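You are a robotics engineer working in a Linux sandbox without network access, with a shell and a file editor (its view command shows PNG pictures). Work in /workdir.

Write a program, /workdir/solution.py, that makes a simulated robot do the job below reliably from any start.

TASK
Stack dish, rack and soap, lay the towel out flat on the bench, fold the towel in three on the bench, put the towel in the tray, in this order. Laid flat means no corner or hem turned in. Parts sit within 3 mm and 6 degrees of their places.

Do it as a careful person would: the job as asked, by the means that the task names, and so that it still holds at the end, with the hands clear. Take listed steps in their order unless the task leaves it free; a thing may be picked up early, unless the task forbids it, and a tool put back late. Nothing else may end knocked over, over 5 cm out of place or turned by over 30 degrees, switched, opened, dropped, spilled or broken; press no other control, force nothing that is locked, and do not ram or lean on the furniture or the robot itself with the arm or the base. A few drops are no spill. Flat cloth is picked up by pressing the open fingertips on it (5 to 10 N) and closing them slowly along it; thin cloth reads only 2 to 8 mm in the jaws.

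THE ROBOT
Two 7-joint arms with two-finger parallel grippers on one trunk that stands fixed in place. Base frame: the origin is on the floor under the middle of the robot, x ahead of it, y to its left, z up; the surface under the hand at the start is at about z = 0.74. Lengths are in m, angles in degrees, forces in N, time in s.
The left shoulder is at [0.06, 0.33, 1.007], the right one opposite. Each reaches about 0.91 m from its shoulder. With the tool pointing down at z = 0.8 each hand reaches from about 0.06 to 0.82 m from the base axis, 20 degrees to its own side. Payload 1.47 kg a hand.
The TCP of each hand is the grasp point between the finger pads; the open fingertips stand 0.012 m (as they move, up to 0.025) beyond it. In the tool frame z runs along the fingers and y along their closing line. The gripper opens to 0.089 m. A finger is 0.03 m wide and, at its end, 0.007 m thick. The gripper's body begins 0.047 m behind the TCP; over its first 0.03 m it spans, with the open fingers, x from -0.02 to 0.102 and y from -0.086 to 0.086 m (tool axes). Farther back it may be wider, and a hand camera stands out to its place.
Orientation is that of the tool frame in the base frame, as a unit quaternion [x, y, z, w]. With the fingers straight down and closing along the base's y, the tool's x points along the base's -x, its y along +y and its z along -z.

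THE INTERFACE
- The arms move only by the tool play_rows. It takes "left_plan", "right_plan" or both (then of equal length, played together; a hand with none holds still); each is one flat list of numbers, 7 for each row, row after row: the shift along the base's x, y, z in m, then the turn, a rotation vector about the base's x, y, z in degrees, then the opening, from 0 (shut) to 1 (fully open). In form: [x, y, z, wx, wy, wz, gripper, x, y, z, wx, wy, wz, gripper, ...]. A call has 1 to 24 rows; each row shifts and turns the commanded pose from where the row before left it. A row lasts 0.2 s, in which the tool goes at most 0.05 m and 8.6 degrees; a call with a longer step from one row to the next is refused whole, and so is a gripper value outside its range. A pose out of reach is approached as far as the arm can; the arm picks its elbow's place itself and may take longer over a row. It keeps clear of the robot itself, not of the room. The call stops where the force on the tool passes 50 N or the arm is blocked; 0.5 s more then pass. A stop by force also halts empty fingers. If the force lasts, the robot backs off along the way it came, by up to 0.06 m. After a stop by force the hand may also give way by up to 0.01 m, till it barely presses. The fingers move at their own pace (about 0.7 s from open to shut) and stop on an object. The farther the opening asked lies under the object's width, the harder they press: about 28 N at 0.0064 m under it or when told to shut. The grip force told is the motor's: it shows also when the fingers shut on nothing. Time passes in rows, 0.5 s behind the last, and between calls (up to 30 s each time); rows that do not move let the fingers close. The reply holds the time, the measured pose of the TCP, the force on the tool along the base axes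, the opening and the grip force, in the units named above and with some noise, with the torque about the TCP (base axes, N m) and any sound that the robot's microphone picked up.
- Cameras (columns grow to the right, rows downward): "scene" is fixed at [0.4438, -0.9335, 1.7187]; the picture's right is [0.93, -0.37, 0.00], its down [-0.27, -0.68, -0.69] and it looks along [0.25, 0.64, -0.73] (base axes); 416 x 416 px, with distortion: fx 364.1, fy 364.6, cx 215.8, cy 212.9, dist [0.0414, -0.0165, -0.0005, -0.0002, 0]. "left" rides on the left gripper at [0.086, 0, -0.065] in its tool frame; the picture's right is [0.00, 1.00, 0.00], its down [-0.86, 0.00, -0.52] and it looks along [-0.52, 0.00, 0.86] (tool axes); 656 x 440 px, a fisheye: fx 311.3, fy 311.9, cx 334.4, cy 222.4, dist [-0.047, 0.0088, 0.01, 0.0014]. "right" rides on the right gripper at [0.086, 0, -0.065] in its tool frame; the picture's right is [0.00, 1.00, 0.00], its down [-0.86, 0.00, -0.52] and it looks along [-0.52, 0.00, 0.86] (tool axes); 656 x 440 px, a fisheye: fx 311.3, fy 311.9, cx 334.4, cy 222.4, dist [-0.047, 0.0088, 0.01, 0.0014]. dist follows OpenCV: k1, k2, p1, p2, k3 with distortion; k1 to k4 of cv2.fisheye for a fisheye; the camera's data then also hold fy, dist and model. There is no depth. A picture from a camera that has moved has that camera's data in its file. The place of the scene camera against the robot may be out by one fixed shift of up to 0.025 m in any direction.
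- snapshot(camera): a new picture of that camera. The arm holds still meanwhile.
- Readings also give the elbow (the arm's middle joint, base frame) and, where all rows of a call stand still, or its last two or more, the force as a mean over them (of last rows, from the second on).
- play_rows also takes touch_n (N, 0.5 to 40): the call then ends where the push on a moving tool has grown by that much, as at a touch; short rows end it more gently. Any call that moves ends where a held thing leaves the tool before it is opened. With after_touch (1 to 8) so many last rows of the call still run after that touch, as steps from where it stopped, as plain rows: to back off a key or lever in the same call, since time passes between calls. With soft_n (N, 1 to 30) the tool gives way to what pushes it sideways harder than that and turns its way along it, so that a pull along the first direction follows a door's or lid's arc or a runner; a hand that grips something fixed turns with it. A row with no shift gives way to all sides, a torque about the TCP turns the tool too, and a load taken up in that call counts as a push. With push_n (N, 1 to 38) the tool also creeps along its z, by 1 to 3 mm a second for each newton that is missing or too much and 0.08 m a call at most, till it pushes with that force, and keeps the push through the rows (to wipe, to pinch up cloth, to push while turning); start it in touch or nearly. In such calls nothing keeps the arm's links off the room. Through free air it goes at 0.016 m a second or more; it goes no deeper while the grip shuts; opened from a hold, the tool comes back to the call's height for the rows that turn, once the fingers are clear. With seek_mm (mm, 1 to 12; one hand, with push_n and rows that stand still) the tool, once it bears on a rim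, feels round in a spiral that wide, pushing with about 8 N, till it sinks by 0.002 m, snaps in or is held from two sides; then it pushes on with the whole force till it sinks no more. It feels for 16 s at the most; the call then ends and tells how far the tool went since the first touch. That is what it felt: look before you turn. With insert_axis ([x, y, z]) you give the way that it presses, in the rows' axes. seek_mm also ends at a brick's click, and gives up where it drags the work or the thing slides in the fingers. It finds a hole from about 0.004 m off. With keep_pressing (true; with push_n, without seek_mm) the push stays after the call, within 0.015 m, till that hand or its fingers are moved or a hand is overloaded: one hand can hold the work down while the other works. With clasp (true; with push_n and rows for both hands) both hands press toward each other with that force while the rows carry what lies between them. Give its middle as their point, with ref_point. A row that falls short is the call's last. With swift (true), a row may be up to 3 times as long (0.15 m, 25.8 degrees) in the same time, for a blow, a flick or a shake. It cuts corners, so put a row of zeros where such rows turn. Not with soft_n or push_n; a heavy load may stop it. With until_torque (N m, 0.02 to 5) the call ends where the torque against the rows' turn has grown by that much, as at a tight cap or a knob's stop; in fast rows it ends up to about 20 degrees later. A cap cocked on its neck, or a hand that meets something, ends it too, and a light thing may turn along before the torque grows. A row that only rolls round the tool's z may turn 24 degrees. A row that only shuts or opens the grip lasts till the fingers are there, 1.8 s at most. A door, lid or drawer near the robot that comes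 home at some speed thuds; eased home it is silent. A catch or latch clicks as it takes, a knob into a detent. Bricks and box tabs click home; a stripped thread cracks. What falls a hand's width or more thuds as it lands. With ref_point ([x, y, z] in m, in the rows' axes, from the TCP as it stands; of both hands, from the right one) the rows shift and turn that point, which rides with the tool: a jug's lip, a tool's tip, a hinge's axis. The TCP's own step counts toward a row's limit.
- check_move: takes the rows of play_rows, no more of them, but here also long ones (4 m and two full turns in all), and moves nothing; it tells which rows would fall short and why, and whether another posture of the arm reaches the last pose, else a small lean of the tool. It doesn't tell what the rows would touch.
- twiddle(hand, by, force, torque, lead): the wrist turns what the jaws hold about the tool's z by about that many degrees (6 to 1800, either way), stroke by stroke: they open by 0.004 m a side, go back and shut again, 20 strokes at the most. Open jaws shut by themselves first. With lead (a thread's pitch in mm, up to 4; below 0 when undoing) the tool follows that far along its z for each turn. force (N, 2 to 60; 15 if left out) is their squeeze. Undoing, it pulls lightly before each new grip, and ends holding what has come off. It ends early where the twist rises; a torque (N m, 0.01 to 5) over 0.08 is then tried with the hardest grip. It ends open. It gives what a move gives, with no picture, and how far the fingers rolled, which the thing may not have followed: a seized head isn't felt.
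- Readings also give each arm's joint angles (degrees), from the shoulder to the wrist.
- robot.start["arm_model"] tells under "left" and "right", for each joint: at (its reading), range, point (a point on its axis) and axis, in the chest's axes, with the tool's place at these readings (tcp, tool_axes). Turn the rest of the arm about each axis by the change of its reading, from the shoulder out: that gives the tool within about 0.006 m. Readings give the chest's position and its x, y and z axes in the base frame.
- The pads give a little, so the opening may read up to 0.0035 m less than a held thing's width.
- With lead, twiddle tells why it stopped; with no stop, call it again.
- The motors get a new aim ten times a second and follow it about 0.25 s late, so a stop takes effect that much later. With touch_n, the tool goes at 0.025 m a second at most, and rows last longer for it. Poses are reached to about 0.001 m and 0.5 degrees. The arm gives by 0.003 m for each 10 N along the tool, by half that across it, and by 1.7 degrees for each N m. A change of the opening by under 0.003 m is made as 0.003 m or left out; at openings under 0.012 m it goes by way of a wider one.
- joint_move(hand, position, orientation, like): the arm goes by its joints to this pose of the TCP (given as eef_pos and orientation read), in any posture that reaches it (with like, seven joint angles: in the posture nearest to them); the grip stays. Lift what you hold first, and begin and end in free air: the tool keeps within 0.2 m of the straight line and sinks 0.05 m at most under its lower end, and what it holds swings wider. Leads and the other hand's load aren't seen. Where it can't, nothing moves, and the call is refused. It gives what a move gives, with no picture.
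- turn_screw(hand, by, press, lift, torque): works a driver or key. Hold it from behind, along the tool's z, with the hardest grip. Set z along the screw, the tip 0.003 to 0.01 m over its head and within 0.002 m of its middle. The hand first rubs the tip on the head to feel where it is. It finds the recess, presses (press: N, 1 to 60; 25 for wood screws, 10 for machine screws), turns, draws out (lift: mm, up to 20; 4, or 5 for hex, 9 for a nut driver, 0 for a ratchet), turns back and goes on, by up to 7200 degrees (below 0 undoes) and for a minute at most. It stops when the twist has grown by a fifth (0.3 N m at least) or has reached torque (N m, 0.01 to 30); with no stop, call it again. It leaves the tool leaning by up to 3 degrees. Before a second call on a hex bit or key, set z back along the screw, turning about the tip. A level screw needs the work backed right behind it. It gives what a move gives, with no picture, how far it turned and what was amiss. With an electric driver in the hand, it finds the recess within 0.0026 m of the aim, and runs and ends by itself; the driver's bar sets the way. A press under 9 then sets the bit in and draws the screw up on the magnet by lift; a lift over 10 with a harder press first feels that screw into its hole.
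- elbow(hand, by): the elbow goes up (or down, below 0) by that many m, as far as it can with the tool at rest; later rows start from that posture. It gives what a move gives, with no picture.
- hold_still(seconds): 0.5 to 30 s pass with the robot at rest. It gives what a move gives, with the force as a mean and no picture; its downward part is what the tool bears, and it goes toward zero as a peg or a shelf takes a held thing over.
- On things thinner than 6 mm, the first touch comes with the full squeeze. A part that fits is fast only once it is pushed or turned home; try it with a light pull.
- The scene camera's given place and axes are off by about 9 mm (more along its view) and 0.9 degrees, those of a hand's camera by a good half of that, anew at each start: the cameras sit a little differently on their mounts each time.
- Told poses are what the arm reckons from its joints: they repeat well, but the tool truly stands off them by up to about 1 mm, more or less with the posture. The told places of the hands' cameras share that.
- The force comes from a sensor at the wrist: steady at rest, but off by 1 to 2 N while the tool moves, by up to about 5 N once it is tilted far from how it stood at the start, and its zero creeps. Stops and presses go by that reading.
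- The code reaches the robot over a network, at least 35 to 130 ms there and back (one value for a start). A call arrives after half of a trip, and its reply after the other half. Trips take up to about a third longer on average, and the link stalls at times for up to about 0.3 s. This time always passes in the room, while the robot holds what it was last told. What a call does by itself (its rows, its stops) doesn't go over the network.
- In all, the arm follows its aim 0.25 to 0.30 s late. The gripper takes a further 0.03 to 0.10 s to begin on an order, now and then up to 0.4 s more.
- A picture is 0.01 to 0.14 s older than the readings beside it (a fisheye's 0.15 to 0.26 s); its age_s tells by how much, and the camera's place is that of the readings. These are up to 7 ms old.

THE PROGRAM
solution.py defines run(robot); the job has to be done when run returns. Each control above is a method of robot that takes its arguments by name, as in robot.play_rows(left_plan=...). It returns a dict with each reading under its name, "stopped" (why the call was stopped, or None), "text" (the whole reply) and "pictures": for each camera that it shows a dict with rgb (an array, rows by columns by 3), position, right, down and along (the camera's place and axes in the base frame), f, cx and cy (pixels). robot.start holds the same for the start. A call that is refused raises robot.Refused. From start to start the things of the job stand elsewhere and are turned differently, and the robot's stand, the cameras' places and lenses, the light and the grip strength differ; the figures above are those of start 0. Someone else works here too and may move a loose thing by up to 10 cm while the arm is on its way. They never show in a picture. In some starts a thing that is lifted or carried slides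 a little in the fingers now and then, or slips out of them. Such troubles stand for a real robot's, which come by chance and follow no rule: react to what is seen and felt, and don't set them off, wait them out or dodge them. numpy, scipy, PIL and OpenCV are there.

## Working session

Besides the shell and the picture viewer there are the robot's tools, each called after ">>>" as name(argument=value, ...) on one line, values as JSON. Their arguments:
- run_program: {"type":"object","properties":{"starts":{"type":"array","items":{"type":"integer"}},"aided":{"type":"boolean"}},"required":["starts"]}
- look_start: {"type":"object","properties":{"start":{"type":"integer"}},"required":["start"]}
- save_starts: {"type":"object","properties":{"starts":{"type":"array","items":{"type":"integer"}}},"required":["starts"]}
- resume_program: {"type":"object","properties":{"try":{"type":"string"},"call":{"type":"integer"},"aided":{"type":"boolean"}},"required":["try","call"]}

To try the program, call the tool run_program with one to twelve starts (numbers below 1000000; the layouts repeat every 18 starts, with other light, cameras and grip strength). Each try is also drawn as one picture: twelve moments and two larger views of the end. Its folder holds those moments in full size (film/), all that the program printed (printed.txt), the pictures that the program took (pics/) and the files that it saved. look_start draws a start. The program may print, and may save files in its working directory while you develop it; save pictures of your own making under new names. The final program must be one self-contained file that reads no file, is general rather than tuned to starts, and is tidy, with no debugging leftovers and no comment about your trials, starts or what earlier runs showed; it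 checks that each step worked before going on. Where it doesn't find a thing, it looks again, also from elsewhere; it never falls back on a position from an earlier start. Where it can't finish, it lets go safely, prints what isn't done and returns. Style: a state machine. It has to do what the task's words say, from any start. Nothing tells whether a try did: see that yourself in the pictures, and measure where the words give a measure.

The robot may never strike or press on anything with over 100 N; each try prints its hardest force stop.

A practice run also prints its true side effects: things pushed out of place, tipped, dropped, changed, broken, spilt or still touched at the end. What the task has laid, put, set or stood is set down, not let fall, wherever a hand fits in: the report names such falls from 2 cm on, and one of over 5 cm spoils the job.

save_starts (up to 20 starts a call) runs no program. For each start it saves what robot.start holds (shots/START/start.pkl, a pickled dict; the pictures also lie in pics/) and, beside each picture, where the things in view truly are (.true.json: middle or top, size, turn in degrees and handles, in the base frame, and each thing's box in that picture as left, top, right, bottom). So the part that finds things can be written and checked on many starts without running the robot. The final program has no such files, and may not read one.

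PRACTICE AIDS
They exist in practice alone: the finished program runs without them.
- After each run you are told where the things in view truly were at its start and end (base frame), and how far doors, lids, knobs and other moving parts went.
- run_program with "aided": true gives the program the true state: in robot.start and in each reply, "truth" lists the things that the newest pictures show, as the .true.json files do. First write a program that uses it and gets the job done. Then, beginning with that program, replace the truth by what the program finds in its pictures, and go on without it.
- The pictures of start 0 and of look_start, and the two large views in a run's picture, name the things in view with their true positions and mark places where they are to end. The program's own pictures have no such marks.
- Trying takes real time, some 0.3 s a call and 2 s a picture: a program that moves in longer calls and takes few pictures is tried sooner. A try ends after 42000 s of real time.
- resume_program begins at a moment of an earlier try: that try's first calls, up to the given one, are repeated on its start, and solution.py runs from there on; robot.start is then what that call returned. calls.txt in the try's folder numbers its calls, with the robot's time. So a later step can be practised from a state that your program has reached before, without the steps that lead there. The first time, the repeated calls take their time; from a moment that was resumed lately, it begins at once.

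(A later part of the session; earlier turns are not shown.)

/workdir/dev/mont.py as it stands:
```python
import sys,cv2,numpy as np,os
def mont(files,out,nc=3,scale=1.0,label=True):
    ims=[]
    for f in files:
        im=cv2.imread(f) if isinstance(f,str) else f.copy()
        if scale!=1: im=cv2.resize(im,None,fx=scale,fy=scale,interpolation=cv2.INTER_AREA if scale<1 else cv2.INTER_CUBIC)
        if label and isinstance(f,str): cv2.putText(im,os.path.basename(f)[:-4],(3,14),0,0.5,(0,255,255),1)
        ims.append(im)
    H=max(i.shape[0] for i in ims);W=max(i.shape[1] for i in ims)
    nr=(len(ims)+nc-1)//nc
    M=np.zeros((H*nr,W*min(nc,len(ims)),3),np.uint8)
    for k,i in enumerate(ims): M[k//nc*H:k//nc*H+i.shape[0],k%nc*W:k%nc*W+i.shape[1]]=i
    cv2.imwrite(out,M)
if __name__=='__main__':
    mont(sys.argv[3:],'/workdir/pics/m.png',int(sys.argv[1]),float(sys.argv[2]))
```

>>> run_program(starts=[0,2,3,4,5,6,7,9,11,12,15,17], aided=true)

```text
start 0: the program ran to its end; ended at 45 s after 28 calls; force stops 0; side effects: none; picture: runs/014_start0/film.png
truly, at the start (base frame, m): white soap dish middle [0.648, 0.344, 0.762], turned 146.0 degrees; slatted soap rack middle [0.499, 0.274, 0.762], turned -81.0 degrees; green soap middle [0.407, 0.263, 0.765], turned -87.0 degrees; towel middle [0.526, 0.056, 0.764], its own corners [[0.499, -0.046, 0.743], [0.585, 0.03, 0.743], [0.617, 0.137, 0.743], [0.449, 0.002, 0.772]], 21% lying open; bench top [0.699, -0.065, 0.74], turned -94.0 degrees; tray inside top [0.519, -0.361, 0.745], turned -104.0 degrees; small black work board middle [0.511, 0.275, 0.746], turned -83.0 degrees; tray middle [0.519, -0.361, 0.754], turned -104.0 degrees
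truly, at the end (base frame, m): white soap dish middle [0.648, 0.344, 0.762], turned 146.0 degrees; slatted soap rack middle [0.499, 0.274, 0.762], turned -81.0 degrees; green soap middle [0.419, 0.291, 0.765], turned -88.0 degrees; towel middle [0.526, 0.056, 0.764], its own corners [[0.499, -0.046, 0.743], [0.585, 0.03, 0.743], [0.617, 0.137, 0.743], [0.449, 0.002, 0.772]], 21% lying open; bench top [0.699, -0.065, 0.74], turned -94.0 degrees; tray inside top [0.519, -0.361, 0.745], turned -104.0 degrees; small black work board middle [0.511, 0.275, 0.746], turned -83.0 degrees; tray middle [0.519, -0.361, 0.754], turned -104.0 degrees
 5.9 right [0.419, -0.3011, 1.0491] F [-0.1, 0.2, -0.2] open 0.0888 0.0 q [11, -23, -6, 126, -2, 77, 6] gap 0.142 [] 8
 9.2 left [0.4949, 0.2196, 1.0296] F [0.0, 0.0, 0.2] open 0.0888 0.0 q [20, -4, 3, 113, -20, 74, 103] gap 0.142 [] 12
 12.7 left [0.4446, 0.283, 0.9551] F [0.1, -0.3, 0.1] open 0.0888 0.0 q [28, -27, -21, 148, -14, 43, 10] gap 0.072 [] 17
 15.6 left [0.4812, 0.3214, 0.9359] F [0.1, -0.1, 0.1] open 0.0888 0.0 q [39, -9, -36, 130, -6, 57, -50] gap 0.099 [] 22
 22.2 left [0.5311, 0.2291, 0.8855] F [-0.1, 0.1, 0.2] open 0.0888 0.1 q [52, 24, -37, 104, -4, 71, 131] gap 0.176 [] 29
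 28.6 left [0.5985, 0.3781, 0.8496] F [0.1, -0.3, -0.1] open 0.0888 0.0 q [1, 15, -9, 123, 32, 30, -68] gap 0.069 [] 36
 30.2 left [0.6477, 0.3435, 0.8393] F [0.0, 0.2, 0.0] open 0.0888 0.1 q [14, 31, -18, 97, 11, 53, -42] gap 0.097 [] 38
 35.6 left [0.508, 0.2163, 0.8497] F [0.2, -0.2, 0.2] open 0.0888 0.1 q [23, 14, -2, 118, -19, 59, 132] gap 0.171 [] 46
 37.4 left [0.4992, 0.2744, 0.8399] F [0.1, -0.1, 0.1] open 0.0888 0.0 q [11, 5, -4, 132, 1, 41, 105] gap 0.134 [] 49
 39.1 left [0.4102, 0.2036, 0.8488] F [0.3, -0.1, -0.1] open 0.0888 0.0 q [23, 0, 4, 137, -20, 55, 135] gap 0.155 [] 52
 40.7 left [0.4064, 0.2633, 0.841] F [0.1, -0.1, 0.1] open 0.0888 0.1 q [17, -10, -6, 151, -2, 38, 105] gap 0.120 [] 54
 44.5 right [0.4939, -0.3102, 1.0452] F [-0.2, 0.1, -0.2] open 0.0888 0.1 q [1, -7, 13, 114, -23, 78, 104] gap 0.182 [] 59

start 2: the program ran to its end; ended at 50 s after 32 calls; force stops 0; side effects: none; picture: runs/014_start2/film.png
truly, at the start (base frame, m): white soap dish middle [0.583, 0.5, 0.762], turned -2.0 degrees; slatted soap rack middle [0.602, 0.347, 0.756], turned 103.0 degrees; green soap middle [0.411, 0.318, 0.765], turned 172.0 degrees; towel middle [0.575, 0.139, 0.767], its own corners [[0.577, 0.049, 0.743], [0.642, 0.133, 0.743], [0.635, 0.26, 0.743], [0.564, 0.068, 0.788]], 20% lying open; bench top [0.749, 0.095, 0.74], turned -78.0 degrees; tray inside top [0.637, -0.241, 0.745], turned -76.0 degrees; small black work board middle [0.462, 0.394, 0.746], turned -78.0 degrees; tray middle [0.637, -0.241, 0.754], turned -76.0 degrees
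truly, at the end (base frame, m): white soap dish middle [0.583, 0.5, 0.762], turned -2.0 degrees; slatted soap rack middle [0.602, 0.347, 0.756], turned 103.0 degrees; green soap middle [0.411, 0.318, 0.765], turned 172.0 degrees; towel middle [0.575, 0.139, 0.767], its own corners [[0.577, 0.049, 0.743], [0.642, 0.133, 0.743], [0.635, 0.26, 0.743], [0.564, 0.068, 0.788]], 20% lying open; bench top [0.749, 0.095, 0.74], turned -78.0 degrees; tray inside top [0.637, -0.241, 0.745], turned -76.0 degrees; small black work board middle [0.462, 0.394, 0.746], turned -78.0 degrees; tray middle [0.637, -0.241, 0.754], turned -76.0 degrees
 5.9 right [0.4206, -0.299, 1.0495] F [0.1, 0.1, 0.1] open 0.0888 0.0 q [2, -23, 2, 125, 0, 76, 4] gap 0.158 [] 6
 9.1 left [0.4614, 0.3363, 1.0294] F [-0.3, 0.2, 0.0] open 0.0888 0.1 q [8, -13, 1, 122, -20, 75, 105] gap 0.121 [] 10
 13.1 left [0.3964, 0.3836, 0.955] F [0.2, -0.1, 0.0] open 0.0888 0.0 q [-8, -37, 0, 156, 0, 45, 0] gap 0.099 [] 17
 15.9 left [0.4199, 0.4305, 0.9351] F [-0.2, -0.3, 0.1] open 0.0888 0.1 q [0, -17, -14, 139, -5, 57, -52] gap 0.094 [] 20
 22.5 left [0.4956, 0.3556, 0.8853] F [-0.1, 0.0, 0.0] open 0.0888 0.1 q [4, 12, 1, 115, -18, 71, 143] gap 0.126 [] 30
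 27.9 left [0.5237, 0.5027, 0.85] F [-0.2, -0.2, 0.2] open 0.0888 0.0 q [-22, 6, 1, 137, 23, 19, -43] gap 0.071 [] 35
 29.5 left [0.5829, 0.5, 0.8401] F [-0.1, 0.1, -0.2] open 0.0888 0.1 q [-15, 23, -3, 108, 1, 48, -21] gap 0.066 [] 38
 33.7 left [0.6146, 0.2895, 0.8497] F [-0.3, -0.1, -0.1] open 0.0888 0.0 q [27, 30, -20, 97, -9, 61, 117] gap 0.231 [] 42
 35.2 left [0.6027, 0.3484, 0.8404] F [0.1, 0.0, -0.2] open 0.0888 0.1 q [12, 23, -16, 109, 8, 48, 95] gap 0.173 [] 46
 44.7 left [0.353, 0.3262, 0.8491] F [0.2, -0.4, 0.2] open 0.0888 0.0 q [120, 84, -111, 171, 85, 77, -61] gap 0.040 [] 56
 46.3 left [0.4109, 0.3186, 0.84] F [-0.4, -0.2, -0.3] open 0.0888 0.2 q [95, 73, -102, 144, 70, 83, -57] gap 0.146 [] 58
 49.6 right [0.6036, -0.1933, 1.0445] F [0.0, 0.6, 0.2] open 0.0888 0.1 q [9, 17, 17, 85, -30, 82, 103] gap 0.197 [] 62

start 3: the program crashed; ended at 0 s after 0 calls; force stops 0; side effects: none; picture: runs/014_start3/film.png
truly, at the start (base frame, m): white soap dish middle [0.394, 0.759, 0.763], turned -102.0 degrees; slatted soap rack middle [0.3, 0.663, 0.762], turned -66.0 degrees; green soap middle [0.214, 0.61, 0.765], turned 109.0 degrees; towel middle [0.562, 0.381, 0.765], its own corners [[0.591, 0.295, 0.743], [0.626, 0.394, 0.743], [0.591, 0.499, 0.743], [0.537, 0.304, 0.786]], 20% lying open; bench top [0.689, 0.444, 0.74], turned -59.0 degrees; tray inside top [0.718, 0.084, 0.745], turned -71.0 degrees; small black work board middle [0.311, 0.667, 0.746], turned -68.0 degrees
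truly, at the end (base frame, m): white soap dish middle [0.394, 0.759, 0.763], turned -102.0 degrees; slatted soap rack middle [0.3, 0.663, 0.762], turned -66.0 degrees; green soap middle [0.214, 0.61, 0.765], turned 109.0 degrees; towel middle [0.562, 0.381, 0.765], its own corners [[0.591, 0.295, 0.743], [0.626, 0.394, 0.743], [0.591, 0.499, 0.743], [0.537, 0.304, 0.786]], 20% lying open; bench top [0.689, 0.444, 0.74], turned -59.0 degrees; tray inside top [0.718, 0.084, 0.745], turned -71.0 degrees; small black work board middle [0.311, 0.667, 0.746], turned -68.0 degrees
Traceback (most recent call last):
  File "solution.py", line 544, in run
    g.go('right',Pose([0.42,-0.3,1.05]),settle=1); tell(g,'right'); r=shot(g,'right','home')
    ~~~~^^^^^^^^^^^^^^^^^^^^^^^^^^^^^^^^^^^^^^^^^
  File "solution.py", line 383, in go
    self.follow({hand: pose}, grips=None if grip is None else {hand: grip}, settle=settle)
    ~~~~~~~~~~~^^^^^^^^^^^^^^^^^^^^^^^^^^^^^^^^^^^^^^^^^^^^^^^^^^^^^^^^^^^^^^^^^^^^^^^^^^^
  File "solution.py", line 324, in follow
    self.make_room(hand, poses)
    ~~~~~~~~~~~~~~^^^^^^^^^^^^^
  File "solution.py", line 351, in make_room
    raise Trouble(f"the {hand} arm has no room for a move")
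<run_path>.Trouble: the right arm has no room for a move

start 4: the program ran to its end; ended at 50 s after 30 calls; force stops 0; side effects: none; picture: runs/014_start4/film.png
truly, at the start (base frame, m): white soap dish middle [0.567, 0.298, 0.763], turned -174.0 degrees; slatted soap rack middle [0.556, 0.164, 0.756], turned -94.0 degrees; green soap middle [0.344, 0.207, 0.765], turned -88.0 degrees; towel middle [0.455, -0.039, 0.764], its own corners [[0.434, -0.144, 0.743], [0.516, -0.063, 0.743], [0.536, 0.065, 0.743], [0.388, -0.096, 0.771]], 21% lying open; bench top [0.668, -0.126, 0.74], turned -92.0 degrees; tray inside top [0.481, -0.457, 0.745], turned -79.0 degrees; small black work board middle [0.448, 0.218, 0.746], turned -84.0 degrees
truly, at the end (base frame, m): white soap dish middle [0.567, 0.298, 0.763], turned -174.0 degrees; slatted soap rack middle [0.556, 0.164, 0.756], turned -94.0 degrees; green soap middle [0.344, 0.207, 0.765], turned -88.0 degrees; towel middle [0.455, -0.039, 0.764], its own corners [[0.434, -0.144, 0.743], [0.516, -0.063, 0.743], [0.536, 0.065, 0.743], [0.388, -0.096, 0.771]], 21% lying open; bench top [0.668, -0.126, 0.74], turned -92.0 degrees; tray inside top [0.481, -0.457, 0.745], turned -79.0 degrees; small black work board middle [0.448, 0.218, 0.746], turned -84.0 degrees; tray middle [0.481, -0.457, 0.754], turned -79.0 degrees
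 5.9 right [0.4194, -0.3012, 1.0504] F [0.0, -0.1, -0.5] open 0.0888 0.0 q [16, -23, -10, 125, -4, 77, 8] gap 0.221 [] 12
 12.7 left [0.4225, 0.1654, 1.0302] F [-0.4, 0.1, 0.1] open 0.0888 0.0 q [1, -17, 30, 123, -12, 73, 97] gap 0.072 [] 23
 16.8 left [0.3847, 0.2362, 0.9551] F [-0.2, 0.1, 0.4] open 0.0888 0.1 q [-7, -40, 22, 155, 20, 49, -15] gap 0.080 [] 29
 19.5 left [0.4247, 0.269, 0.9351] F [-0.1, 0.0, 0.1] open 0.0888 0.0 q [-4, -17, 12, 140, 4, 57, -60] gap 0.051 [] 33
 26.0 left [0.4601, 0.1701, 0.885] F [-0.3, 0.2, -0.1] open 0.0888 0.0 q [-2, 13, 34, 116, -25, 73, 149] gap 0.070 [] 42
 30.4 left [0.5081, 0.2919, 0.8492] F [-0.3, 0.1, 0.4] open 0.0888 0.0 q [-56, -3, 62, 148, -4, 13, 16] gap 0.056 [] 49
 33.9 left [0.5678, 0.2979, 0.8397] F [-0.1, -0.1, 0.1] open 0.0888 0.0 q [21, 17, -18, 117, 7, 45, 4] gap 0.068 [] 56
 37.4 left [0.5516, 0.1053, 0.8498] F [-0.4, -0.1, 0.1] open 0.0888 0.0 q [55, 30, -28, 100, -4, 61, 118] gap 0.161 [] 62
 38.8 left [0.5555, 0.1644, 0.8401] F [0.0, -0.2, 0.1] open 0.0888 0.1 q [41, 20, -24, 114, 11, 46, 96] gap 0.118 [] 64
 44.8 left [0.3421, 0.2654, 0.8503] F [0.3, -0.1, 0.2] open 0.0888 0.0 q [-10, -25, 12, 163, 35, 47, -112] gap 0.060 [] 73
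 46.2 left [0.344, 0.207, 0.8396] F [0.1, 0.0, 0.1] open 0.0888 0.1 q [-10, -22, 36, 158, 19, 41, -79] gap 0.087 [] 76
 50.1 right [0.4857, -0.3761, 1.0443] F [0.3, -0.1, -0.6] open 0.0888 0.0 q [2, -8, 4, 115, -24, 78, 105] gap 0.176 [] 82

start 5: the program ran to its end; ended at 48 s after 32 calls; force stops 0; side effects: none; picture: runs/014_start5/film.png
truly, at the start (base frame, m): white soap dish middle [0.534, 0.354, 0.762], turned 53.0 degrees; slatted soap rack middle [0.386, 0.231, 0.756], turned -101.0 degrees; green soap middle [0.309, 0.297, 0.765], turned -101.0 degrees; towel middle [0.371, -0.081, 0.759], its own corners [[0.384, -0.185, 0.743], [0.444, -0.097, 0.743], [0.434, 0.01, 0.746], [0.219, -0.088, 0.743]], 32% lying open; bench top [0.615, -0.083, 0.74], turned -91.0 degrees; tray inside top [0.415, -0.415, 0.745], turned -87.0 degrees; small black work board middle [0.413, 0.285, 0.746], turned -97.0 degrees; tray middle [0.415, -0.415, 0.754], turned -87.0 degrees
truly, at the end (base frame, m): white soap dish middle [0.534, 0.354, 0.762], turned 53.0 degrees; slatted soap rack middle [0.386, 0.231, 0.756], turned -101.0 degrees; green soap middle [0.309, 0.297, 0.765], turned -101.0 degrees; towel middle [0.371, -0.081, 0.759], its own corners [[0.384, -0.185, 0.743], [0.444, -0.097, 0.743], [0.434, 0.01, 0.746], [0.219, -0.088, 0.743]], 32% lying open; bench top [0.615, -0.083, 0.74], turned -91.0 degrees; tray inside top [0.415, -0.415, 0.745], turned -87.0 degrees; small black work board middle [0.413, 0.285, 0.746], turned -97.0 degrees; tray middle [0.415, -0.415, 0.754], turned -87.0 degrees
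 5.9 right [0.4211, -0.3008, 1.0495] F [0.1, 0.0, 0.2] open 0.0887 0.1 q [24, -24, -16, 125, -6, 77, 11] gap 0.182 [] 8
 12.7 left [0.395, 0.2289, 1.0296] F [-0.1, 0.2, 0.0] open 0.0887 0.2 q [4, -25, 21, 130, -11, 75, 99] gap 0.071 [] 16
 16.7 left [0.3472, 0.2934, 0.9552] F [0.0, -0.3, 0.5] open 0.0887 0.1 q [-6, -51, 12, 162, 13, 53, -11] gap 0.072 [] 21
 19.4 left [0.383, 0.332, 0.9346] F [0.0, -0.1, -0.2] open 0.0887 0.1 q [0, -27, 0, 148, 0, 58, -57] gap 0.052 [] 25
 25.9 left [0.4328, 0.2392, 0.8846] F [-0.4, 0.2, -0.6] open 0.0887 0.0 q [-12, 4, 36, 126, -20, 70, 147] gap 0.075 [] 32
 28.9 left [0.4987, 0.3077, 0.8497] F [-0.1, 0.0, 0.3] open 0.0887 0.1 q [-20, 0, 28, 140, -32, 33, 87] gap 0.060 [] 36
 33.8 left [0.534, 0.3544, 0.84] F [0.0, -0.1, -0.2] open 0.0887 0.0 q [-27, 12, 25, 125, -7, 43, 55] gap 0.023 [] 43
 37.0 left [0.375, 0.1742, 0.8496] F [-0.1, 0.2, 0.0] open 0.0887 0.1 q [30, -5, 5, 144, -22, 52, 130] gap 0.082 [] 49
 39.6 left [0.3853, 0.2304, 0.8398] F [-0.2, 0.1, 0.1] open 0.0887 0.0 q [7, -12, 9, 153, 3, 38, 93] gap 0.063 [] 53
 41.2 left [0.2978, 0.24, 0.8502] F [-0.3, 0.2, -0.1] open 0.0887 0.1 q [10, -29, 26, 163, -8, 51, 116] gap 0.069 [] 55
 44.5 left [0.309, 0.2962, 0.84] F [0.1, 0.1, 0.1] open 0.0887 0.1 q [-47, -58, 60, 165, 54, 66, 45] gap 0.063 [] 60
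 48.3 right [0.4351, -0.3501, 1.0458] F [0.6, 1.5, 0.1] open 0.0887 0.0 q [7, -17, 3, 124, -23, 79, 107] gap 0.178 [] 65

start 6: the program ran to its end; ended at 51 s after 30 calls; force stops 0; side effects: none; picture: runs/014_start6/film.png
truly, at the start (base frame, m): white soap dish middle [0.531, 0.143, 0.763], turned -22.0 degrees; slatted soap rack middle [0.422, 0.283, 0.756], turned -79.0 degrees; green soap middle [0.318, 0.286, 0.765], turned 127.0 degrees; towel middle [0.51, -0.123, 0.765], its own corners [[0.484, -0.221, 0.743], [0.57, -0.147, 0.743], [0.599, -0.031, 0.743], [0.438, -0.18, 0.777]], 21% lying open; bench top [0.65, -0.137, 0.74], turned -91.0 degrees; tray inside top [0.452, -0.421, 0.745], turned -95.0 degrees; small black work board middle [0.419, 0.217, 0.746], turned -93.0 degrees; tray middle [0.452, -0.421, 0.754], turned -95.0 degrees
truly, at the end (base frame, m): white soap dish middle [0.531, 0.143, 0.763], turned -22.0 degrees; slatted soap rack middle [0.422, 0.283, 0.756], turned -79.0 degrees; green soap middle [0.318, 0.286, 0.765], turned 127.0 degrees; towel middle [0.51, -0.123, 0.765], its own corners [[0.484, -0.221, 0.743], [0.57, -0.147, 0.743], [0.599, -0.031, 0.743], [0.438, -0.18, 0.777]], 21% lying open; bench top [0.65, -0.137, 0.74], turned -91.0 degrees; tray inside top [0.452, -0.421, 0.745], turned -95.0 degrees; small black work board middle [0.419, 0.217, 0.746], turned -93.0 degrees; tray middle [0.452, -0.421, 0.754], turned -95.0 degrees
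 5.9 right [0.4207, -0.3006, 1.0499] F [0.3, -0.2, 0.0] open 0.0887 0.1 q [27, -24, -18, 125, -7, 77, 11] gap 0.213 [] 9
 12.7 left [0.392, 0.1651, 1.0293] F [-0.1, 0.2, 0.0] open 0.0887 0.1 q [-4, -24, 36, 127, -6, 73, 93] gap 0.073 [] 18
 16.7 left [0.3557, 0.2367, 0.9549] F [0.0, 0.0, 0.1] open 0.0887 0.1 q [-5, -47, 21, 159, 21, 52, -17] gap 0.066 [] 24
 19.5 left [0.3971, 0.268, 0.9359] F [-0.2, -0.1, 0.0] open 0.0887 0.1 q [-18, -25, 26, 144, 13, 59, -68] gap 0.074 [] 29
 25.5 left [0.4299, 0.1676, 0.8847] F [0.1, 0.0, -0.1] open 0.0887 0.0 q [31, 6, 1, 122, -18, 69, 145] gap 0.076 [] 37
 30.4 left [0.4775, 0.164, 0.8506] F [-0.1, 0.1, 0.1] open 0.0887 0.2 q [-40, -4, 64, 148, 12, 13, -9] gap 0.061 [] 43
 33.5 left [0.5308, 0.1429, 0.8396] F [0.0, -0.1, 0.0] open 0.0887 0.2 q [20, 16, 1, 118, 0, 45, 0] gap 0.069 [] 49
 38.0 left [0.4333, 0.2264, 0.8512] F [-0.1, 0.0, -0.1] open 0.0887 0.2 q [33, 3, -10, 133, -18, 56, 136] gap 0.054 [] 54
 41.3 left [0.4222, 0.282, 0.8402] F [-0.3, 0.0, 0.0] open 0.0887 0.0 q [-38, -10, 46, 147, 11, 40, 99] gap 0.063 [] 58
trouble the left arm has no room for a move
 46.5 left [0.3173, 0.2857, 0.8397] F [-0.1, -0.2, -0.1] open 0.0887 0.1 q [-28, -39, 43, 166, 35, 50, -69] gap 0.060 [] 66
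 50.6 right [0.467, -0.3983, 1.0457] F [-0.8, -0.6, -0.2] open 0.0887 0.0 q [8, -11, -4, 118, -25, 79, 107] gap 0.171 [] 70

start 7: the program ran to its end; ended at 46 s after 28 calls; force stops 0; side effects: none; picture: runs/014_start7/film.png
truly, at the start (base frame, m): white soap dish middle [0.575, 0.317, 0.763], turned 42.0 degrees; slatted soap rack middle [0.359, 0.312, 0.756], turned 63.0 degrees; green soap middle [0.36, 0.203, 0.765], turned -12.0 degrees; towel middle [0.511, -0.093, 0.765], its own corners [[0.526, -0.189, 0.743], [0.572, -0.091, 0.743], [0.552, 0.028, 0.743], [0.51, -0.167, 0.802]], 21% lying open; bench top [0.657, -0.114, 0.74], turned -93.0 degrees; tray inside top [0.482, -0.408, 0.745], turned -89.0 degrees; small black work board middle [0.46, 0.246, 0.746], turned -83.0 degrees; tray middle [0.482, -0.408, 0.754], turned -89.0 degrees
truly, at the end (base frame, m): white soap dish middle [0.575, 0.317, 0.763], turned 42.0 degrees; slatted soap rack middle [0.359, 0.312, 0.756], turned 63.0 degrees; green soap middle [0.36, 0.203, 0.765], turned -12.0 degrees; towel middle [0.511, -0.093, 0.765], its own corners [[0.526, -0.189, 0.743], [0.572, -0.091, 0.743], [0.552, 0.028, 0.743], [0.51, -0.167, 0.802]], 21% lying open; bench top [0.657, -0.114, 0.74], turned -93.0 degrees; tray inside top [0.482, -0.408, 0.745], turned -89.0 degrees; small black work board middle [0.46, 0.246, 0.746], turned -83.0 degrees; tray middle [0.482, -0.408, 0.754], turned -89.0 degrees
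 5.9 right [0.4191, -0.2988, 1.0491] F [-0.1, 0.1, 0.1] open 0.0888 0.1 q [25, -24, -17, 125, -7, 77, 11] gap 0.191 [] 8
 14.3 left [0.4386, 0.1921, 1.0291] F [0.1, -0.1, -0.1] open 0.0888 0.0 q [1, -15, 26, 122, -13, 73, 99] gap 0.085 [] 18
 18.3 left [0.3943, 0.2597, 0.9543] F [0.2, 0.0, 0.2] open 0.0888 0.0 q [-3, -37, 14, 155, 12, 46, -9] gap 0.081 [] 24
 21.1 left [0.4342, 0.2949, 0.9359] F [0.1, -0.1, 0.0] open 0.0888 0.0 q [1, -16, 3, 139, 1, 56, -57] gap 0.057 [] 27
 27.6 left [0.4771, 0.1983, 0.8857] F [0.2, 0.0, 0.2] open 0.0888 0.2 q [8, 13, 19, 114, -22, 72, 146] gap 0.090 [] 35
 31.0 left [0.531, 0.277, 0.8497] F [0.2, -0.3, -0.2] open 0.0888 0.1 q [-4, 5, 14, 135, -34, 31, 80] gap 0.059 [] 39
 33.7 left [0.575, 0.3167, 0.8398] F [0.3, -0.3, 0.0] open 0.0888 0.2 q [18, 18, -18, 116, 7, 46, 38] gap 0.063 [] 43
 36.9 left [0.3327, 0.2601, 0.8501] F [0.2, -0.2, 0.0] open 0.0888 0.1 q [6, -28, 21, 164, -14, 42, 99] gap 0.064 [] 47
 38.4 left [0.3587, 0.312, 0.8396] F [0.2, -0.1, 0.1] open 0.0888 0.0 q [6, -21, -2, 161, -1, 39, 67] gap 0.047 [] 50
trouble the left arm has no room for a move
 41.5 left [0.3599, 0.2031, 0.8402] F [0.4, -0.1, -0.1] open 0.0888 0.0 q [14, -15, 8, 156, 3, 39, 8] gap 0.060 [] 56
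 45.5 right [0.455, -0.3648, 1.0447] F [-0.2, 0.0, 0.0] open 0.0888 0.1 q [10, -14, 0, 121, -25, 79, 107] gap 0.181 [] 60

start 9: the program ran to its end; ended at 59 s after 42 calls; force stops 0; side effects: none; picture: runs/014_start9/film.png
truly, at the start (base frame, m): white soap dish middle [0.559, 0.327, 0.763], turned 97.0 degrees; slatted soap rack middle [0.438, 0.323, 0.756], turned 87.0 degrees; green soap middle [0.396, 0.213, 0.765], turned 157.0 degrees; towel middle [0.546, -0.005, 0.766], its own corners [[0.549, -0.098, 0.743], [0.607, -0.011, 0.743], [0.591, 0.107, 0.743], [0.545, -0.061, 0.799]], 19% lying open; bench top [0.686, -0.065, 0.74], turned -86.0 degrees; tray inside top [0.53, -0.371, 0.745], turned -103.0 degrees; small black work board middle [0.444, 0.281, 0.746], turned -86.0 degrees; tray middle [0.53, -0.371, 0.754], turned -103.0 degrees
truly, at the end (base frame, m): white soap dish middle [0.559, 0.327, 0.763], turned 97.0 degrees; slatted soap rack middle [0.438, 0.323, 0.756], turned 87.0 degrees; green soap middle [0.396, 0.213, 0.765], turned 157.0 degrees; towel middle [0.546, -0.005, 0.766], its own corners [[0.549, -0.098, 0.743], [0.607, -0.011, 0.743], [0.591, 0.107, 0.743], [0.545, -0.061, 0.799]], 19% lying open; bench top [0.686, -0.065, 0.74], turned -86.0 degrees; tray inside top [0.53, -0.371, 0.745], turned -103.0 degrees; small black work board middle [0.444, 0.281, 0.746], turned -86.0 degrees; tray middle [0.53, -0.371, 0.754], turned -103.0 degrees
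 6.0 right [0.4201, -0.3011, 1.0511] F [0.1, -0.4, 0.1] open 0.0888 0.0 q [4, -22, 0, 125, 0, 77, 4] gap 0.222 [] 5
 13.0 left [0.4266, 0.2249, 1.0296] F [-0.2, -0.6, 0.1] open 0.0888 0.1 q [-6, -20, 29, 126, -10, 73, 97] gap 0.074 [] 14
 17.3 left [0.3777, 0.2897, 0.9551] F [0.0, -0.5, -0.4] open 0.0888 0.0 q [-8, -43, 14, 158, 14, 49, -11] gap 0.065 [] 19
 20.4 left [0.4135, 0.3283, 0.9345] F [-0.1, 0.1, 0.1] open 0.0888 0.0 q [-17, -21, 16, 143, 7, 57, -62] gap 0.068 [] 23
 26.6 left [0.4632, 0.2344, 0.8837] F [0.0, 0.2, 0.9] open 0.0888 0.1 q [20, 8, 1, 120, -18, 70, 144] gap 0.088 [] 31
 28.2 left [0.5662, 0.2697, 0.8497] F [0.0, -0.2, 0.7] open 0.0888 0.0 q [14, 21, 0, 109, -21, 58, 124] gap 0.091 [] 34
 29.8 left [0.5593, 0.3269, 0.8402] F [0.0, -0.2, 0.1] open 0.0888 0.2 q [0, 15, 0, 120, 0, 44, 97] gap 0.047 [] 36
 31.7 left [0.4346, 0.2636, 0.8498] F [0.1, -0.2, 0.7] open 0.0888 0.1 q [13, -1, 6, 140, -24, 50, 123] gap 0.062 [] 40
 34.8 left [0.438, 0.3238, 0.8399] F [-0.2, -0.1, 0.0] open 0.0888 0.0 q [-38, -6, 40, 145, 6, 39, 82] gap 0.063 [] 45
 51.7 left [0.3428, 0.2353, 0.848] F [-0.5, -0.7, -1.3] open 0.0888 0.1 q [-7, -40, 38, 174, 52, 28, -39] gap 0.027 [] 64
 54.8 left [0.395, 0.213, 0.8406] F [0.0, 0.0, 0.1] open 0.0888 0.2 q [0, -10, 19, 150, 5, 39, -8] gap 0.062 [] 68
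 58.8 right [0.5241, -0.336, 1.0448] F [0.4, -0.1, -0.6] open 0.0888 0.1 q [-4, -1, 15, 108, -24, 78, 104] gap 0.178 [] 73

start 11: the program ran to its end; ended at 46 s after 29 calls; force stops 0; side effects: none; picture: runs/014_start11/film.png
truly, at the start (base frame, m): white soap dish middle [0.587, 0.325, 0.763], turned -84.0 degrees; slatted soap rack middle [0.461, 0.298, 0.762], turned -92.0 degrees; green soap middle [0.371, 0.361, 0.765], turned 153.0 degrees; towel middle [0.52, -0.103, 0.765], its own corners [[0.504, -0.202, 0.743], [0.58, -0.119, 0.744], [0.596, -0.016, 0.743], [0.459, -0.161, 0.78]], 20% lying open; bench top [0.691, -0.068, 0.74], turned -87.0 degrees; tray inside top [0.535, -0.367, 0.745], turned -94.0 degrees; small black work board middle [0.473, 0.297, 0.746], turned -94.0 degrees; tray middle [0.535, -0.367, 0.754], turned -94.0 degrees
truly, at the end (base frame, m): white soap dish middle [0.587, 0.325, 0.763], turned -84.0 degrees; slatted soap rack middle [0.461, 0.298, 0.762], turned -92.0 degrees; green soap middle [0.371, 0.361, 0.765], turned 153.0 degrees; towel middle [0.52, -0.103, 0.765], its own corners [[0.504, -0.202, 0.743], [0.58, -0.119, 0.744], [0.596, -0.016, 0.743], [0.459, -0.161, 0.78]], 20% lying open; bench top [0.691, -0.068, 0.74], turned -87.0 degrees; tray inside top [0.535, -0.367, 0.745], turned -94.0 degrees; small black work board middle [0.473, 0.297, 0.746], turned -94.0 degrees; tray middle [0.535, -0.367, 0.754], turned -94.0 degrees
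 6.0 right [0.4186, -0.2993, 1.0494] F [0.1, 0.4, 0.0] open 0.0889 0.0 q [26, -24, -17, 126, -7, 77, 12] gap 0.215 [] 7
 13.0 left [0.4582, 0.2412, 1.0293] F [-0.1, -0.5, -0.5] open 0.0889 0.2 q [-5, -14, 25, 121, -14, 73, 99] gap 0.060 [] 16
 17.2 left [0.407, 0.3017, 0.9549] F [0.4, -0.4, -0.2] open 0.0889 0.1 q [-10, -36, 14, 154, 13, 46, -10] gap 0.063 [] 22
 20.5 left [0.4406, 0.3433, 0.9352] F [0.0, -0.5, -0.5] open 0.0889 0.1 q [-58, -25, 52, 137, 22, 60, -74] gap 0.066 [] 28
 26.8 left [0.4945, 0.2513, 0.8844] F [0.0, -0.4, -0.2] open 0.0889 0.1 q [20, 13, -1, 113, -18, 71, 143] gap 0.080 [] 36
 28.6 left [0.5937, 0.267, 0.8502] F [0.5, -0.5, -0.9] open 0.0889 0.1 q [14, 25, -1, 103, -20, 60, 121] gap 0.083 [] 39
 31.3 left [0.5873, 0.3252, 0.8399] F [0.1, -0.4, -0.3] open 0.0889 0.0 q [17, 20, -18, 113, 8, 47, 90] gap 0.067 [] 42
 33.1 left [0.4579, 0.2398, 0.8496] F [-0.1, -0.6, -0.7] open 0.0889 0.1 q [38, 3, -16, 134, -23, 51, 124] gap 0.069 [] 45
 37.3 left [0.461, 0.2979, 0.8407] F [-0.2, -0.6, -0.2] open 0.0889 0.0 q [-70, -3, 74, 141, 5, 40, 88] gap 0.053 [] 50
trouble the left arm has no room for a move
 42.1 left [0.3707, 0.3616, 0.8391] F [-0.2, -0.6, -0.5] open 0.0889 0.1 q [-51, -25, 49, 157, 28, 43, -54] gap 0.056 [] 57
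 46.1 right [0.526, -0.3545, 1.0453] F [0.3, 0.3, -0.2] open 0.0889 0.0 q [15, -1, -6, 108, -25, 78, 104] gap 0.176 [] 62

start 12: the program ran to its end; ended at 45 s after 27 calls; force stops 0; side effects: none; picture: runs/014_start12/film.png
truly, at the start (base frame, m): white soap dish middle [0.602, 0.281, 0.762], turned 72.0 degrees; slatted soap rack middle [0.443, 0.323, 0.762], turned -78.0 degrees; green soap middle [0.348, 0.292, 0.765], turned -103.0 degrees; towel middle [0.433, -0.014, 0.766], its own corners [[0.418, -0.109, 0.743], [0.492, -0.032, 0.744], [0.506, 0.105, 0.743], [0.411, -0.082, 0.798]], 20% lying open; bench top [0.638, -0.116, 0.74], turned -96.0 degrees; tray inside top [0.452, -0.358, 0.745], turned -103.0 degrees; small black work board middle [0.451, 0.275, 0.746], turned -99.0 degrees; tray middle [0.452, -0.358, 0.754], turned -103.0 degrees
truly, at the end (base frame, m): white soap dish middle [0.687, 0.237, 0.75], turned 64.0 degrees; slatted soap rack middle [0.443, 0.323, 0.762], turned -78.0 degrees; green soap middle [0.348, 0.292, 0.765], turned -103.0 degrees; towel middle [0.433, -0.014, 0.766], its own corners [[0.418, -0.109, 0.743], [0.492, -0.032, 0.744], [0.506, 0.105, 0.743], [0.411, -0.082, 0.798]], 20% lying open; tray inside top [0.452, -0.358, 0.745], turned -103.0 degrees; small black work board middle [0.451, 0.275, 0.746], turned -99.0 degrees; tray middle [0.452, -0.358, 0.754], turned -103.0 degrees
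 5.9 right [0.4199, -0.3003, 1.0506] F [0.1, 0.0, -0.2] open 0.0889 0.0 q [-5, -23, 8, 125, 3, 77, 1] gap 0.184 [] 10
 14.5 left [0.432, 0.2191, 1.0313] F [-0.1, 0.4, 0.5] open 0.0889 0.1 q [4, -17, 20, 124, -14, 74, 100] gap 0.127 [] 24
 18.1 left [0.3846, 0.2841, 0.9541] F [-0.1, 0.1, 0.2] open 0.0889 0.1 q [21, -41, -12, 158, -12, 47, 9] gap 0.053 [] 31
 21.5 left [0.4216, 0.3226, 0.9351] F [-0.3, 0.0, 0.2] open 0.0889 0.0 q [1, -18, 0, 141, 0, 57, -56] gap 0.083 [] 39
 28.1 left [0.4685, 0.2277, 0.8848] F [-0.3, 0.0, 0.2] open 0.0889 0.0 q [3, 10, 20, 118, -21, 72, 146] gap 0.114 [] 50
 30.8 left [0.5842, 0.2253, 0.8496] F [-0.3, 0.2, 0.2] open 0.0889 0.1 q [0, 22, 19, 110, -34, 54, 113] gap 0.109 [] 55
 32.4 left [0.6016, 0.2811, 0.8403] F [0.0, 0.0, 0.1] open 0.0889 0.1 q [-18, 24, 26, 108, -14, 49, 86] gap 0.057 [] 58
 34.8 left [0.4557, 0.2658, 0.8495] F [-0.4, -0.6, -0.3] open 0.0889 0.0 q [-5, 4, 23, 132, -23, 56, 135] gap 0.111 [] 62
 36.4 left [0.4425, 0.3231, 0.84] F [0.0, -0.4, -0.1] open 0.0889 0.1 q [-13, -4, 14, 145, 2, 39, 101] gap 0.084 [] 65
 38.6 left [0.3342, 0.2345, 0.849] F [-0.2, 0.0, 0.0] open 0.0889 0.0 q [0, -22, 32, 158, -9, 47, 113] gap 0.091 [] 70
 40.3 left [0.3481, 0.2931, 0.8398] F [-0.2, -0.2, 0.1] open 0.0889 0.0 q [0, -23, 7, 162, 4, 40, 80] gap 0.073 [] 73
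 44.3 right [0.4242, -0.3435, 1.0451] F [0.4, 0.2, 0.7] open 0.0889 0.0 q [-24, -24, 31, 126, -12, 76, 97] gap 0.195 [] 79

start 15: the program ran to its end; ended at 44 s after 27 calls; force stops 0; side effects: none; picture: runs/014_start15/film.png
truly, at the start (base frame, m): white soap dish middle [0.614, 0.096, 0.763], turned -144.0 degrees; slatted soap rack middle [0.488, 0.168, 0.756], turned 77.0 degrees; green soap middle [0.388, 0.192, 0.765], turned 67.0 degrees; towel middle [0.45, -0.067, 0.767], its own corners [[0.429, -0.155, 0.743], [0.51, -0.088, 0.743], [0.531, 0.025, 0.743], [0.418, -0.137, 0.796]], 20% lying open; bench top [0.655, -0.194, 0.74], turned -99.0 degrees; tray inside top [0.443, -0.53, 0.745], turned -103.0 degrees; small black work board middle [0.522, 0.202, 0.746], turned -107.0 degrees
truly, at the end (base frame, m): white soap dish middle [0.614, 0.096, 0.763], turned -144.0 degrees; slatted soap rack middle [0.488, 0.168, 0.756], turned 77.0 degrees; green soap middle [0.388, 0.192, 0.765], turned 67.0 degrees; towel middle [0.45, -0.067, 0.767], its own corners [[0.429, -0.155, 0.743], [0.51, -0.088, 0.743], [0.531, 0.025, 0.743], [0.418, -0.137, 0.796]], 20% lying open; bench top [0.655, -0.194, 0.74], turned -99.0 degrees; tray inside top [0.443, -0.53, 0.745], turned -103.0 degrees; small black work board middle [0.522, 0.202, 0.746], turned -107.0 degrees; tray middle [0.443, -0.53, 0.754], turned -103.0 degrees
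 5.9 right [0.4202, -0.3009, 1.0508] F [-0.2, 0.0, -0.1] open 0.0887 0.0 q [40, -26, -28, 125, -12, 79, 17] gap 0.172 [] 7
 14.3 left [0.4979, 0.1476, 1.0298] F [-0.1, -0.5, -0.3] open 0.0887 0.1 q [21, 0, 10, 108, -20, 75, 102] gap 0.074 [] 20
 18.3 left [0.4581, 0.2198, 0.9552] F [-0.2, -0.2, -0.1] open 0.0887 0.1 q [-2, -21, 16, 143, 9, 41, -7] gap 0.074 [] 25
 21.0 left [0.4989, 0.2536, 0.9354] F [-0.3, 0.0, -0.1] open 0.0887 0.1 q [0, -2, 9, 125, 1, 57, -56] gap 0.050 [] 28
 27.5 left [0.5338, 0.1533, 0.8852] F [0.2, -0.2, -0.4] open 0.0887 0.2 q [25, 24, 3, 98, -19, 76, 141] gap 0.104 [] 35
 30.8 left [0.5665, 0.0617, 0.8491] F [-0.1, -0.3, -0.3] open 0.0887 0.1 q [22, 24, 11, 108, -33, 45, 92] gap 0.106 [] 39
 32.3 left [0.6139, 0.0964, 0.8402] F [0.1, -0.2, -0.5] open 0.0887 0.0 q [6, 34, 19, 92, -13, 55, 67] gap 0.063 [] 41
 34.8 left [0.4746, 0.1104, 0.8504] F [0.0, -0.5, -0.2] open 0.0887 0.1 q [25, 14, 11, 119, -26, 57, 129] gap 0.100 [] 44
 36.2 left [0.4881, 0.1678, 0.8393] F [-0.1, -0.1, 0.2] open 0.0887 0.0 q [11, 8, 9, 129, -1, 41, 98] gap 0.062 [] 47
 37.9 left [0.3649, 0.139, 0.8495] F [-0.2, -0.3, -0.3] open 0.0887 0.1 q [22, -5, 19, 143, -22, 50, 124] gap 0.081 [] 51
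 39.4 left [0.3887, 0.192, 0.8405] F [0.0, 0.1, -0.4] open 0.0887 0.1 q [18, -9, 4, 150, 1, 39, 89] gap 0.054 [] 53
 43.5 right [0.4454, -0.4229, 1.0443] F [0.3, 0.1, 0.2] open 0.0887 0.0 q [19, -14, -17, 120, -28, 81, 110] gap 0.176 [] 58

start 17: the program ran to its end; ended at 41 s after 27 calls; force stops 0; side effects: none; picture: runs/014_start17/film.png
truly, at the start (base frame, m): white soap dish middle [0.546, 0.438, 0.763], turned -106.0 degrees; slatted soap rack middle [0.419, 0.416, 0.756], turned -82.0 degrees; green soap middle [0.352, 0.256, 0.762], turned -104.0 degrees; towel middle [0.47, -0.041, 0.766], its own corners [[0.483, -0.135, 0.743], [0.53, -0.038, 0.743], [0.51, 0.083, 0.743], [0.44, -0.132, 0.776]], 20% lying open; bench top [0.684, 0.023, 0.74], turned -81.0 degrees; tray inside top [0.552, -0.337, 0.745], turned -89.0 degrees; tray middle [0.552, -0.337, 0.754], turned -89.0 degrees; small black work board middle [0.449, 0.358, 0.746], turned -82.0 degrees
truly, at the end (base frame, m): white soap dish middle [0.546, 0.438, 0.763], turned -106.0 degrees; slatted soap rack middle [0.419, 0.416, 0.756], turned -82.0 degrees; green soap middle [0.352, 0.256, 0.762], turned -104.0 degrees; towel middle [0.47, -0.041, 0.766], its own corners [[0.483, -0.135, 0.743], [0.53, -0.038, 0.743], [0.51, 0.083, 0.743], [0.44, -0.132, 0.776]], 20% lying open; bench top [0.684, 0.023, 0.74], turned -81.0 degrees; tray inside top [0.552, -0.337, 0.745], turned -89.0 degrees; small black work board middle [0.449, 0.358, 0.746], turned -82.0 degrees; tray middle [0.552, -0.337, 0.754], turned -89.0 degrees
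 5.9 right [0.4199, -0.3009, 1.0496] F [-0.2, 0.2, 0.0] open 0.0889 0.1 q [4, -23, 0, 126, 0, 76, 4] gap 0.206 [] 8
 12.8 left [0.443, 0.2999, 1.0295] F [0.0, -0.2, 0.1] open 0.0889 0.1 q [14, -16, 1, 125, -20, 75, 105] gap 0.070 [] 22
 16.7 left [0.3831, 0.3531, 0.9552] F [0.1, 0.1, 0.0] open 0.0889 0.0 q [-4, -41, 0, 158, 0, 47, 0] gap 0.062 [] 28
 19.4 left [0.4104, 0.3983, 0.9354] F [0.0, -0.1, 0.2] open 0.0889 0.1 q [4, -20, -15, 142, -6, 57, -51] gap 0.049 [] 33
 25.8 left [0.4772, 0.3158, 0.885] F [-0.2, 0.4, 0.1] open 0.0889 0.0 q [4, 9, 6, 119, -19, 71, 145] gap 0.109 [] 42
 28.4 left [0.5308, 0.3815, 0.8494] F [0.0, 0.2, 0.0] open 0.0889 0.0 q [-3, 8, 3, 130, -31, 40, 97] gap 0.089 [] 46
 30.0 left [0.5454, 0.4377, 0.8401] F [-0.1, 0.0, -0.1] open 0.0889 0.0 q [-16, 14, 4, 121, -1, 44, 62] gap 0.053 [] 50
 32.1 left [0.4272, 0.3581, 0.8503] F [0.1, 0.1, 0.0] open 0.0889 0.0 q [-3, -4, 8, 144, -25, 48, 121] gap 0.087 [] 55
 33.5 left [0.4197, 0.4157, 0.8398] F [0.0, -0.1, -0.1] open 0.0889 0.1 q [-7, -6, -5, 147, 0, 39, 85] gap 0.057 [] 57
 35.6 left [0.3374, 0.1988, 0.8494] F [0.1, 0.2, 0.4] open 0.0889 0.1 q [8, -16, 28, 153, -14, 49, 121] gap 0.108 [] 61
 37.0 left [0.3528, 0.2566, 0.8397] F [-0.1, 0.0, 0.1] open 0.0889 0.1 q [8, -20, 6, 160, 3, 40, 87] gap 0.070 [] 64
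 40.5 right [0.5437, -0.2608, 1.0439] F [-0.6, 0.2, -0.7] open 0.0889 0.2 q [1, 3, 18, 103, -26, 79, 104] gap 0.189 [] 69
```

```bash
cd /workdir
ls runs/014_start0/pics | head -30; python3 - <<'EOF'
import sys,cv2,glob; sys.path.insert(0,'/workdir/dev')
from mont import mont
f=sorted(glob.glob('/workdir/runs/014_start4/pics/*left.png')); print(f)
ims=[cv2.imread(x) for x in f]
k=[-6,-5,-4,-3,-2,-1]
mont([cv2.resize(ims[i][10:330,130:540],None,fx=1.25,fy=1.25,interpolation=cv2.INTER_CUBIC) for i in k],'/workdir/pics/m.png',3)
EOF
```

```text
000_left.json
000_left.png
000_right.json
000_right.png
000_scene.json
000_scene.png
003_right.json
003_right.png
006_left.json
006_left.png
009_left.json
009_left.png
011_left.json
011_left.png
015_left.json
015_left.png
019_left.json
019_left.png
021_left.json
021_left.png
025_left.json
025_left.png
027_left.json
027_left.png
029_left.json
029_left.png
032_left.json
032_left.png
034_right.json
034_right.png
['/workdir/runs/014_start4/pics/000_left.png', '/workdir/runs/014_start4/pics/007_left.png', '/workdir/runs/014_start4/pics/011_left.png', '/workdir/runs/014_start4/pics/013_left.png', '/workdir/runs/014_start4/pics/017_left.png', '/workdir/runs/014_start4/pics/021_left.png', '/workdir/runs/014_start4/pics/024_left.png', '/workdir/runs/014_start4/pics/027_left.png', '/workdir/runs/014_start4/pics/029_left.png', '/workdir/runs/014_start4/pics/033_left.png', '/workdir/runs/014_start4/pics/035_left.png']
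```

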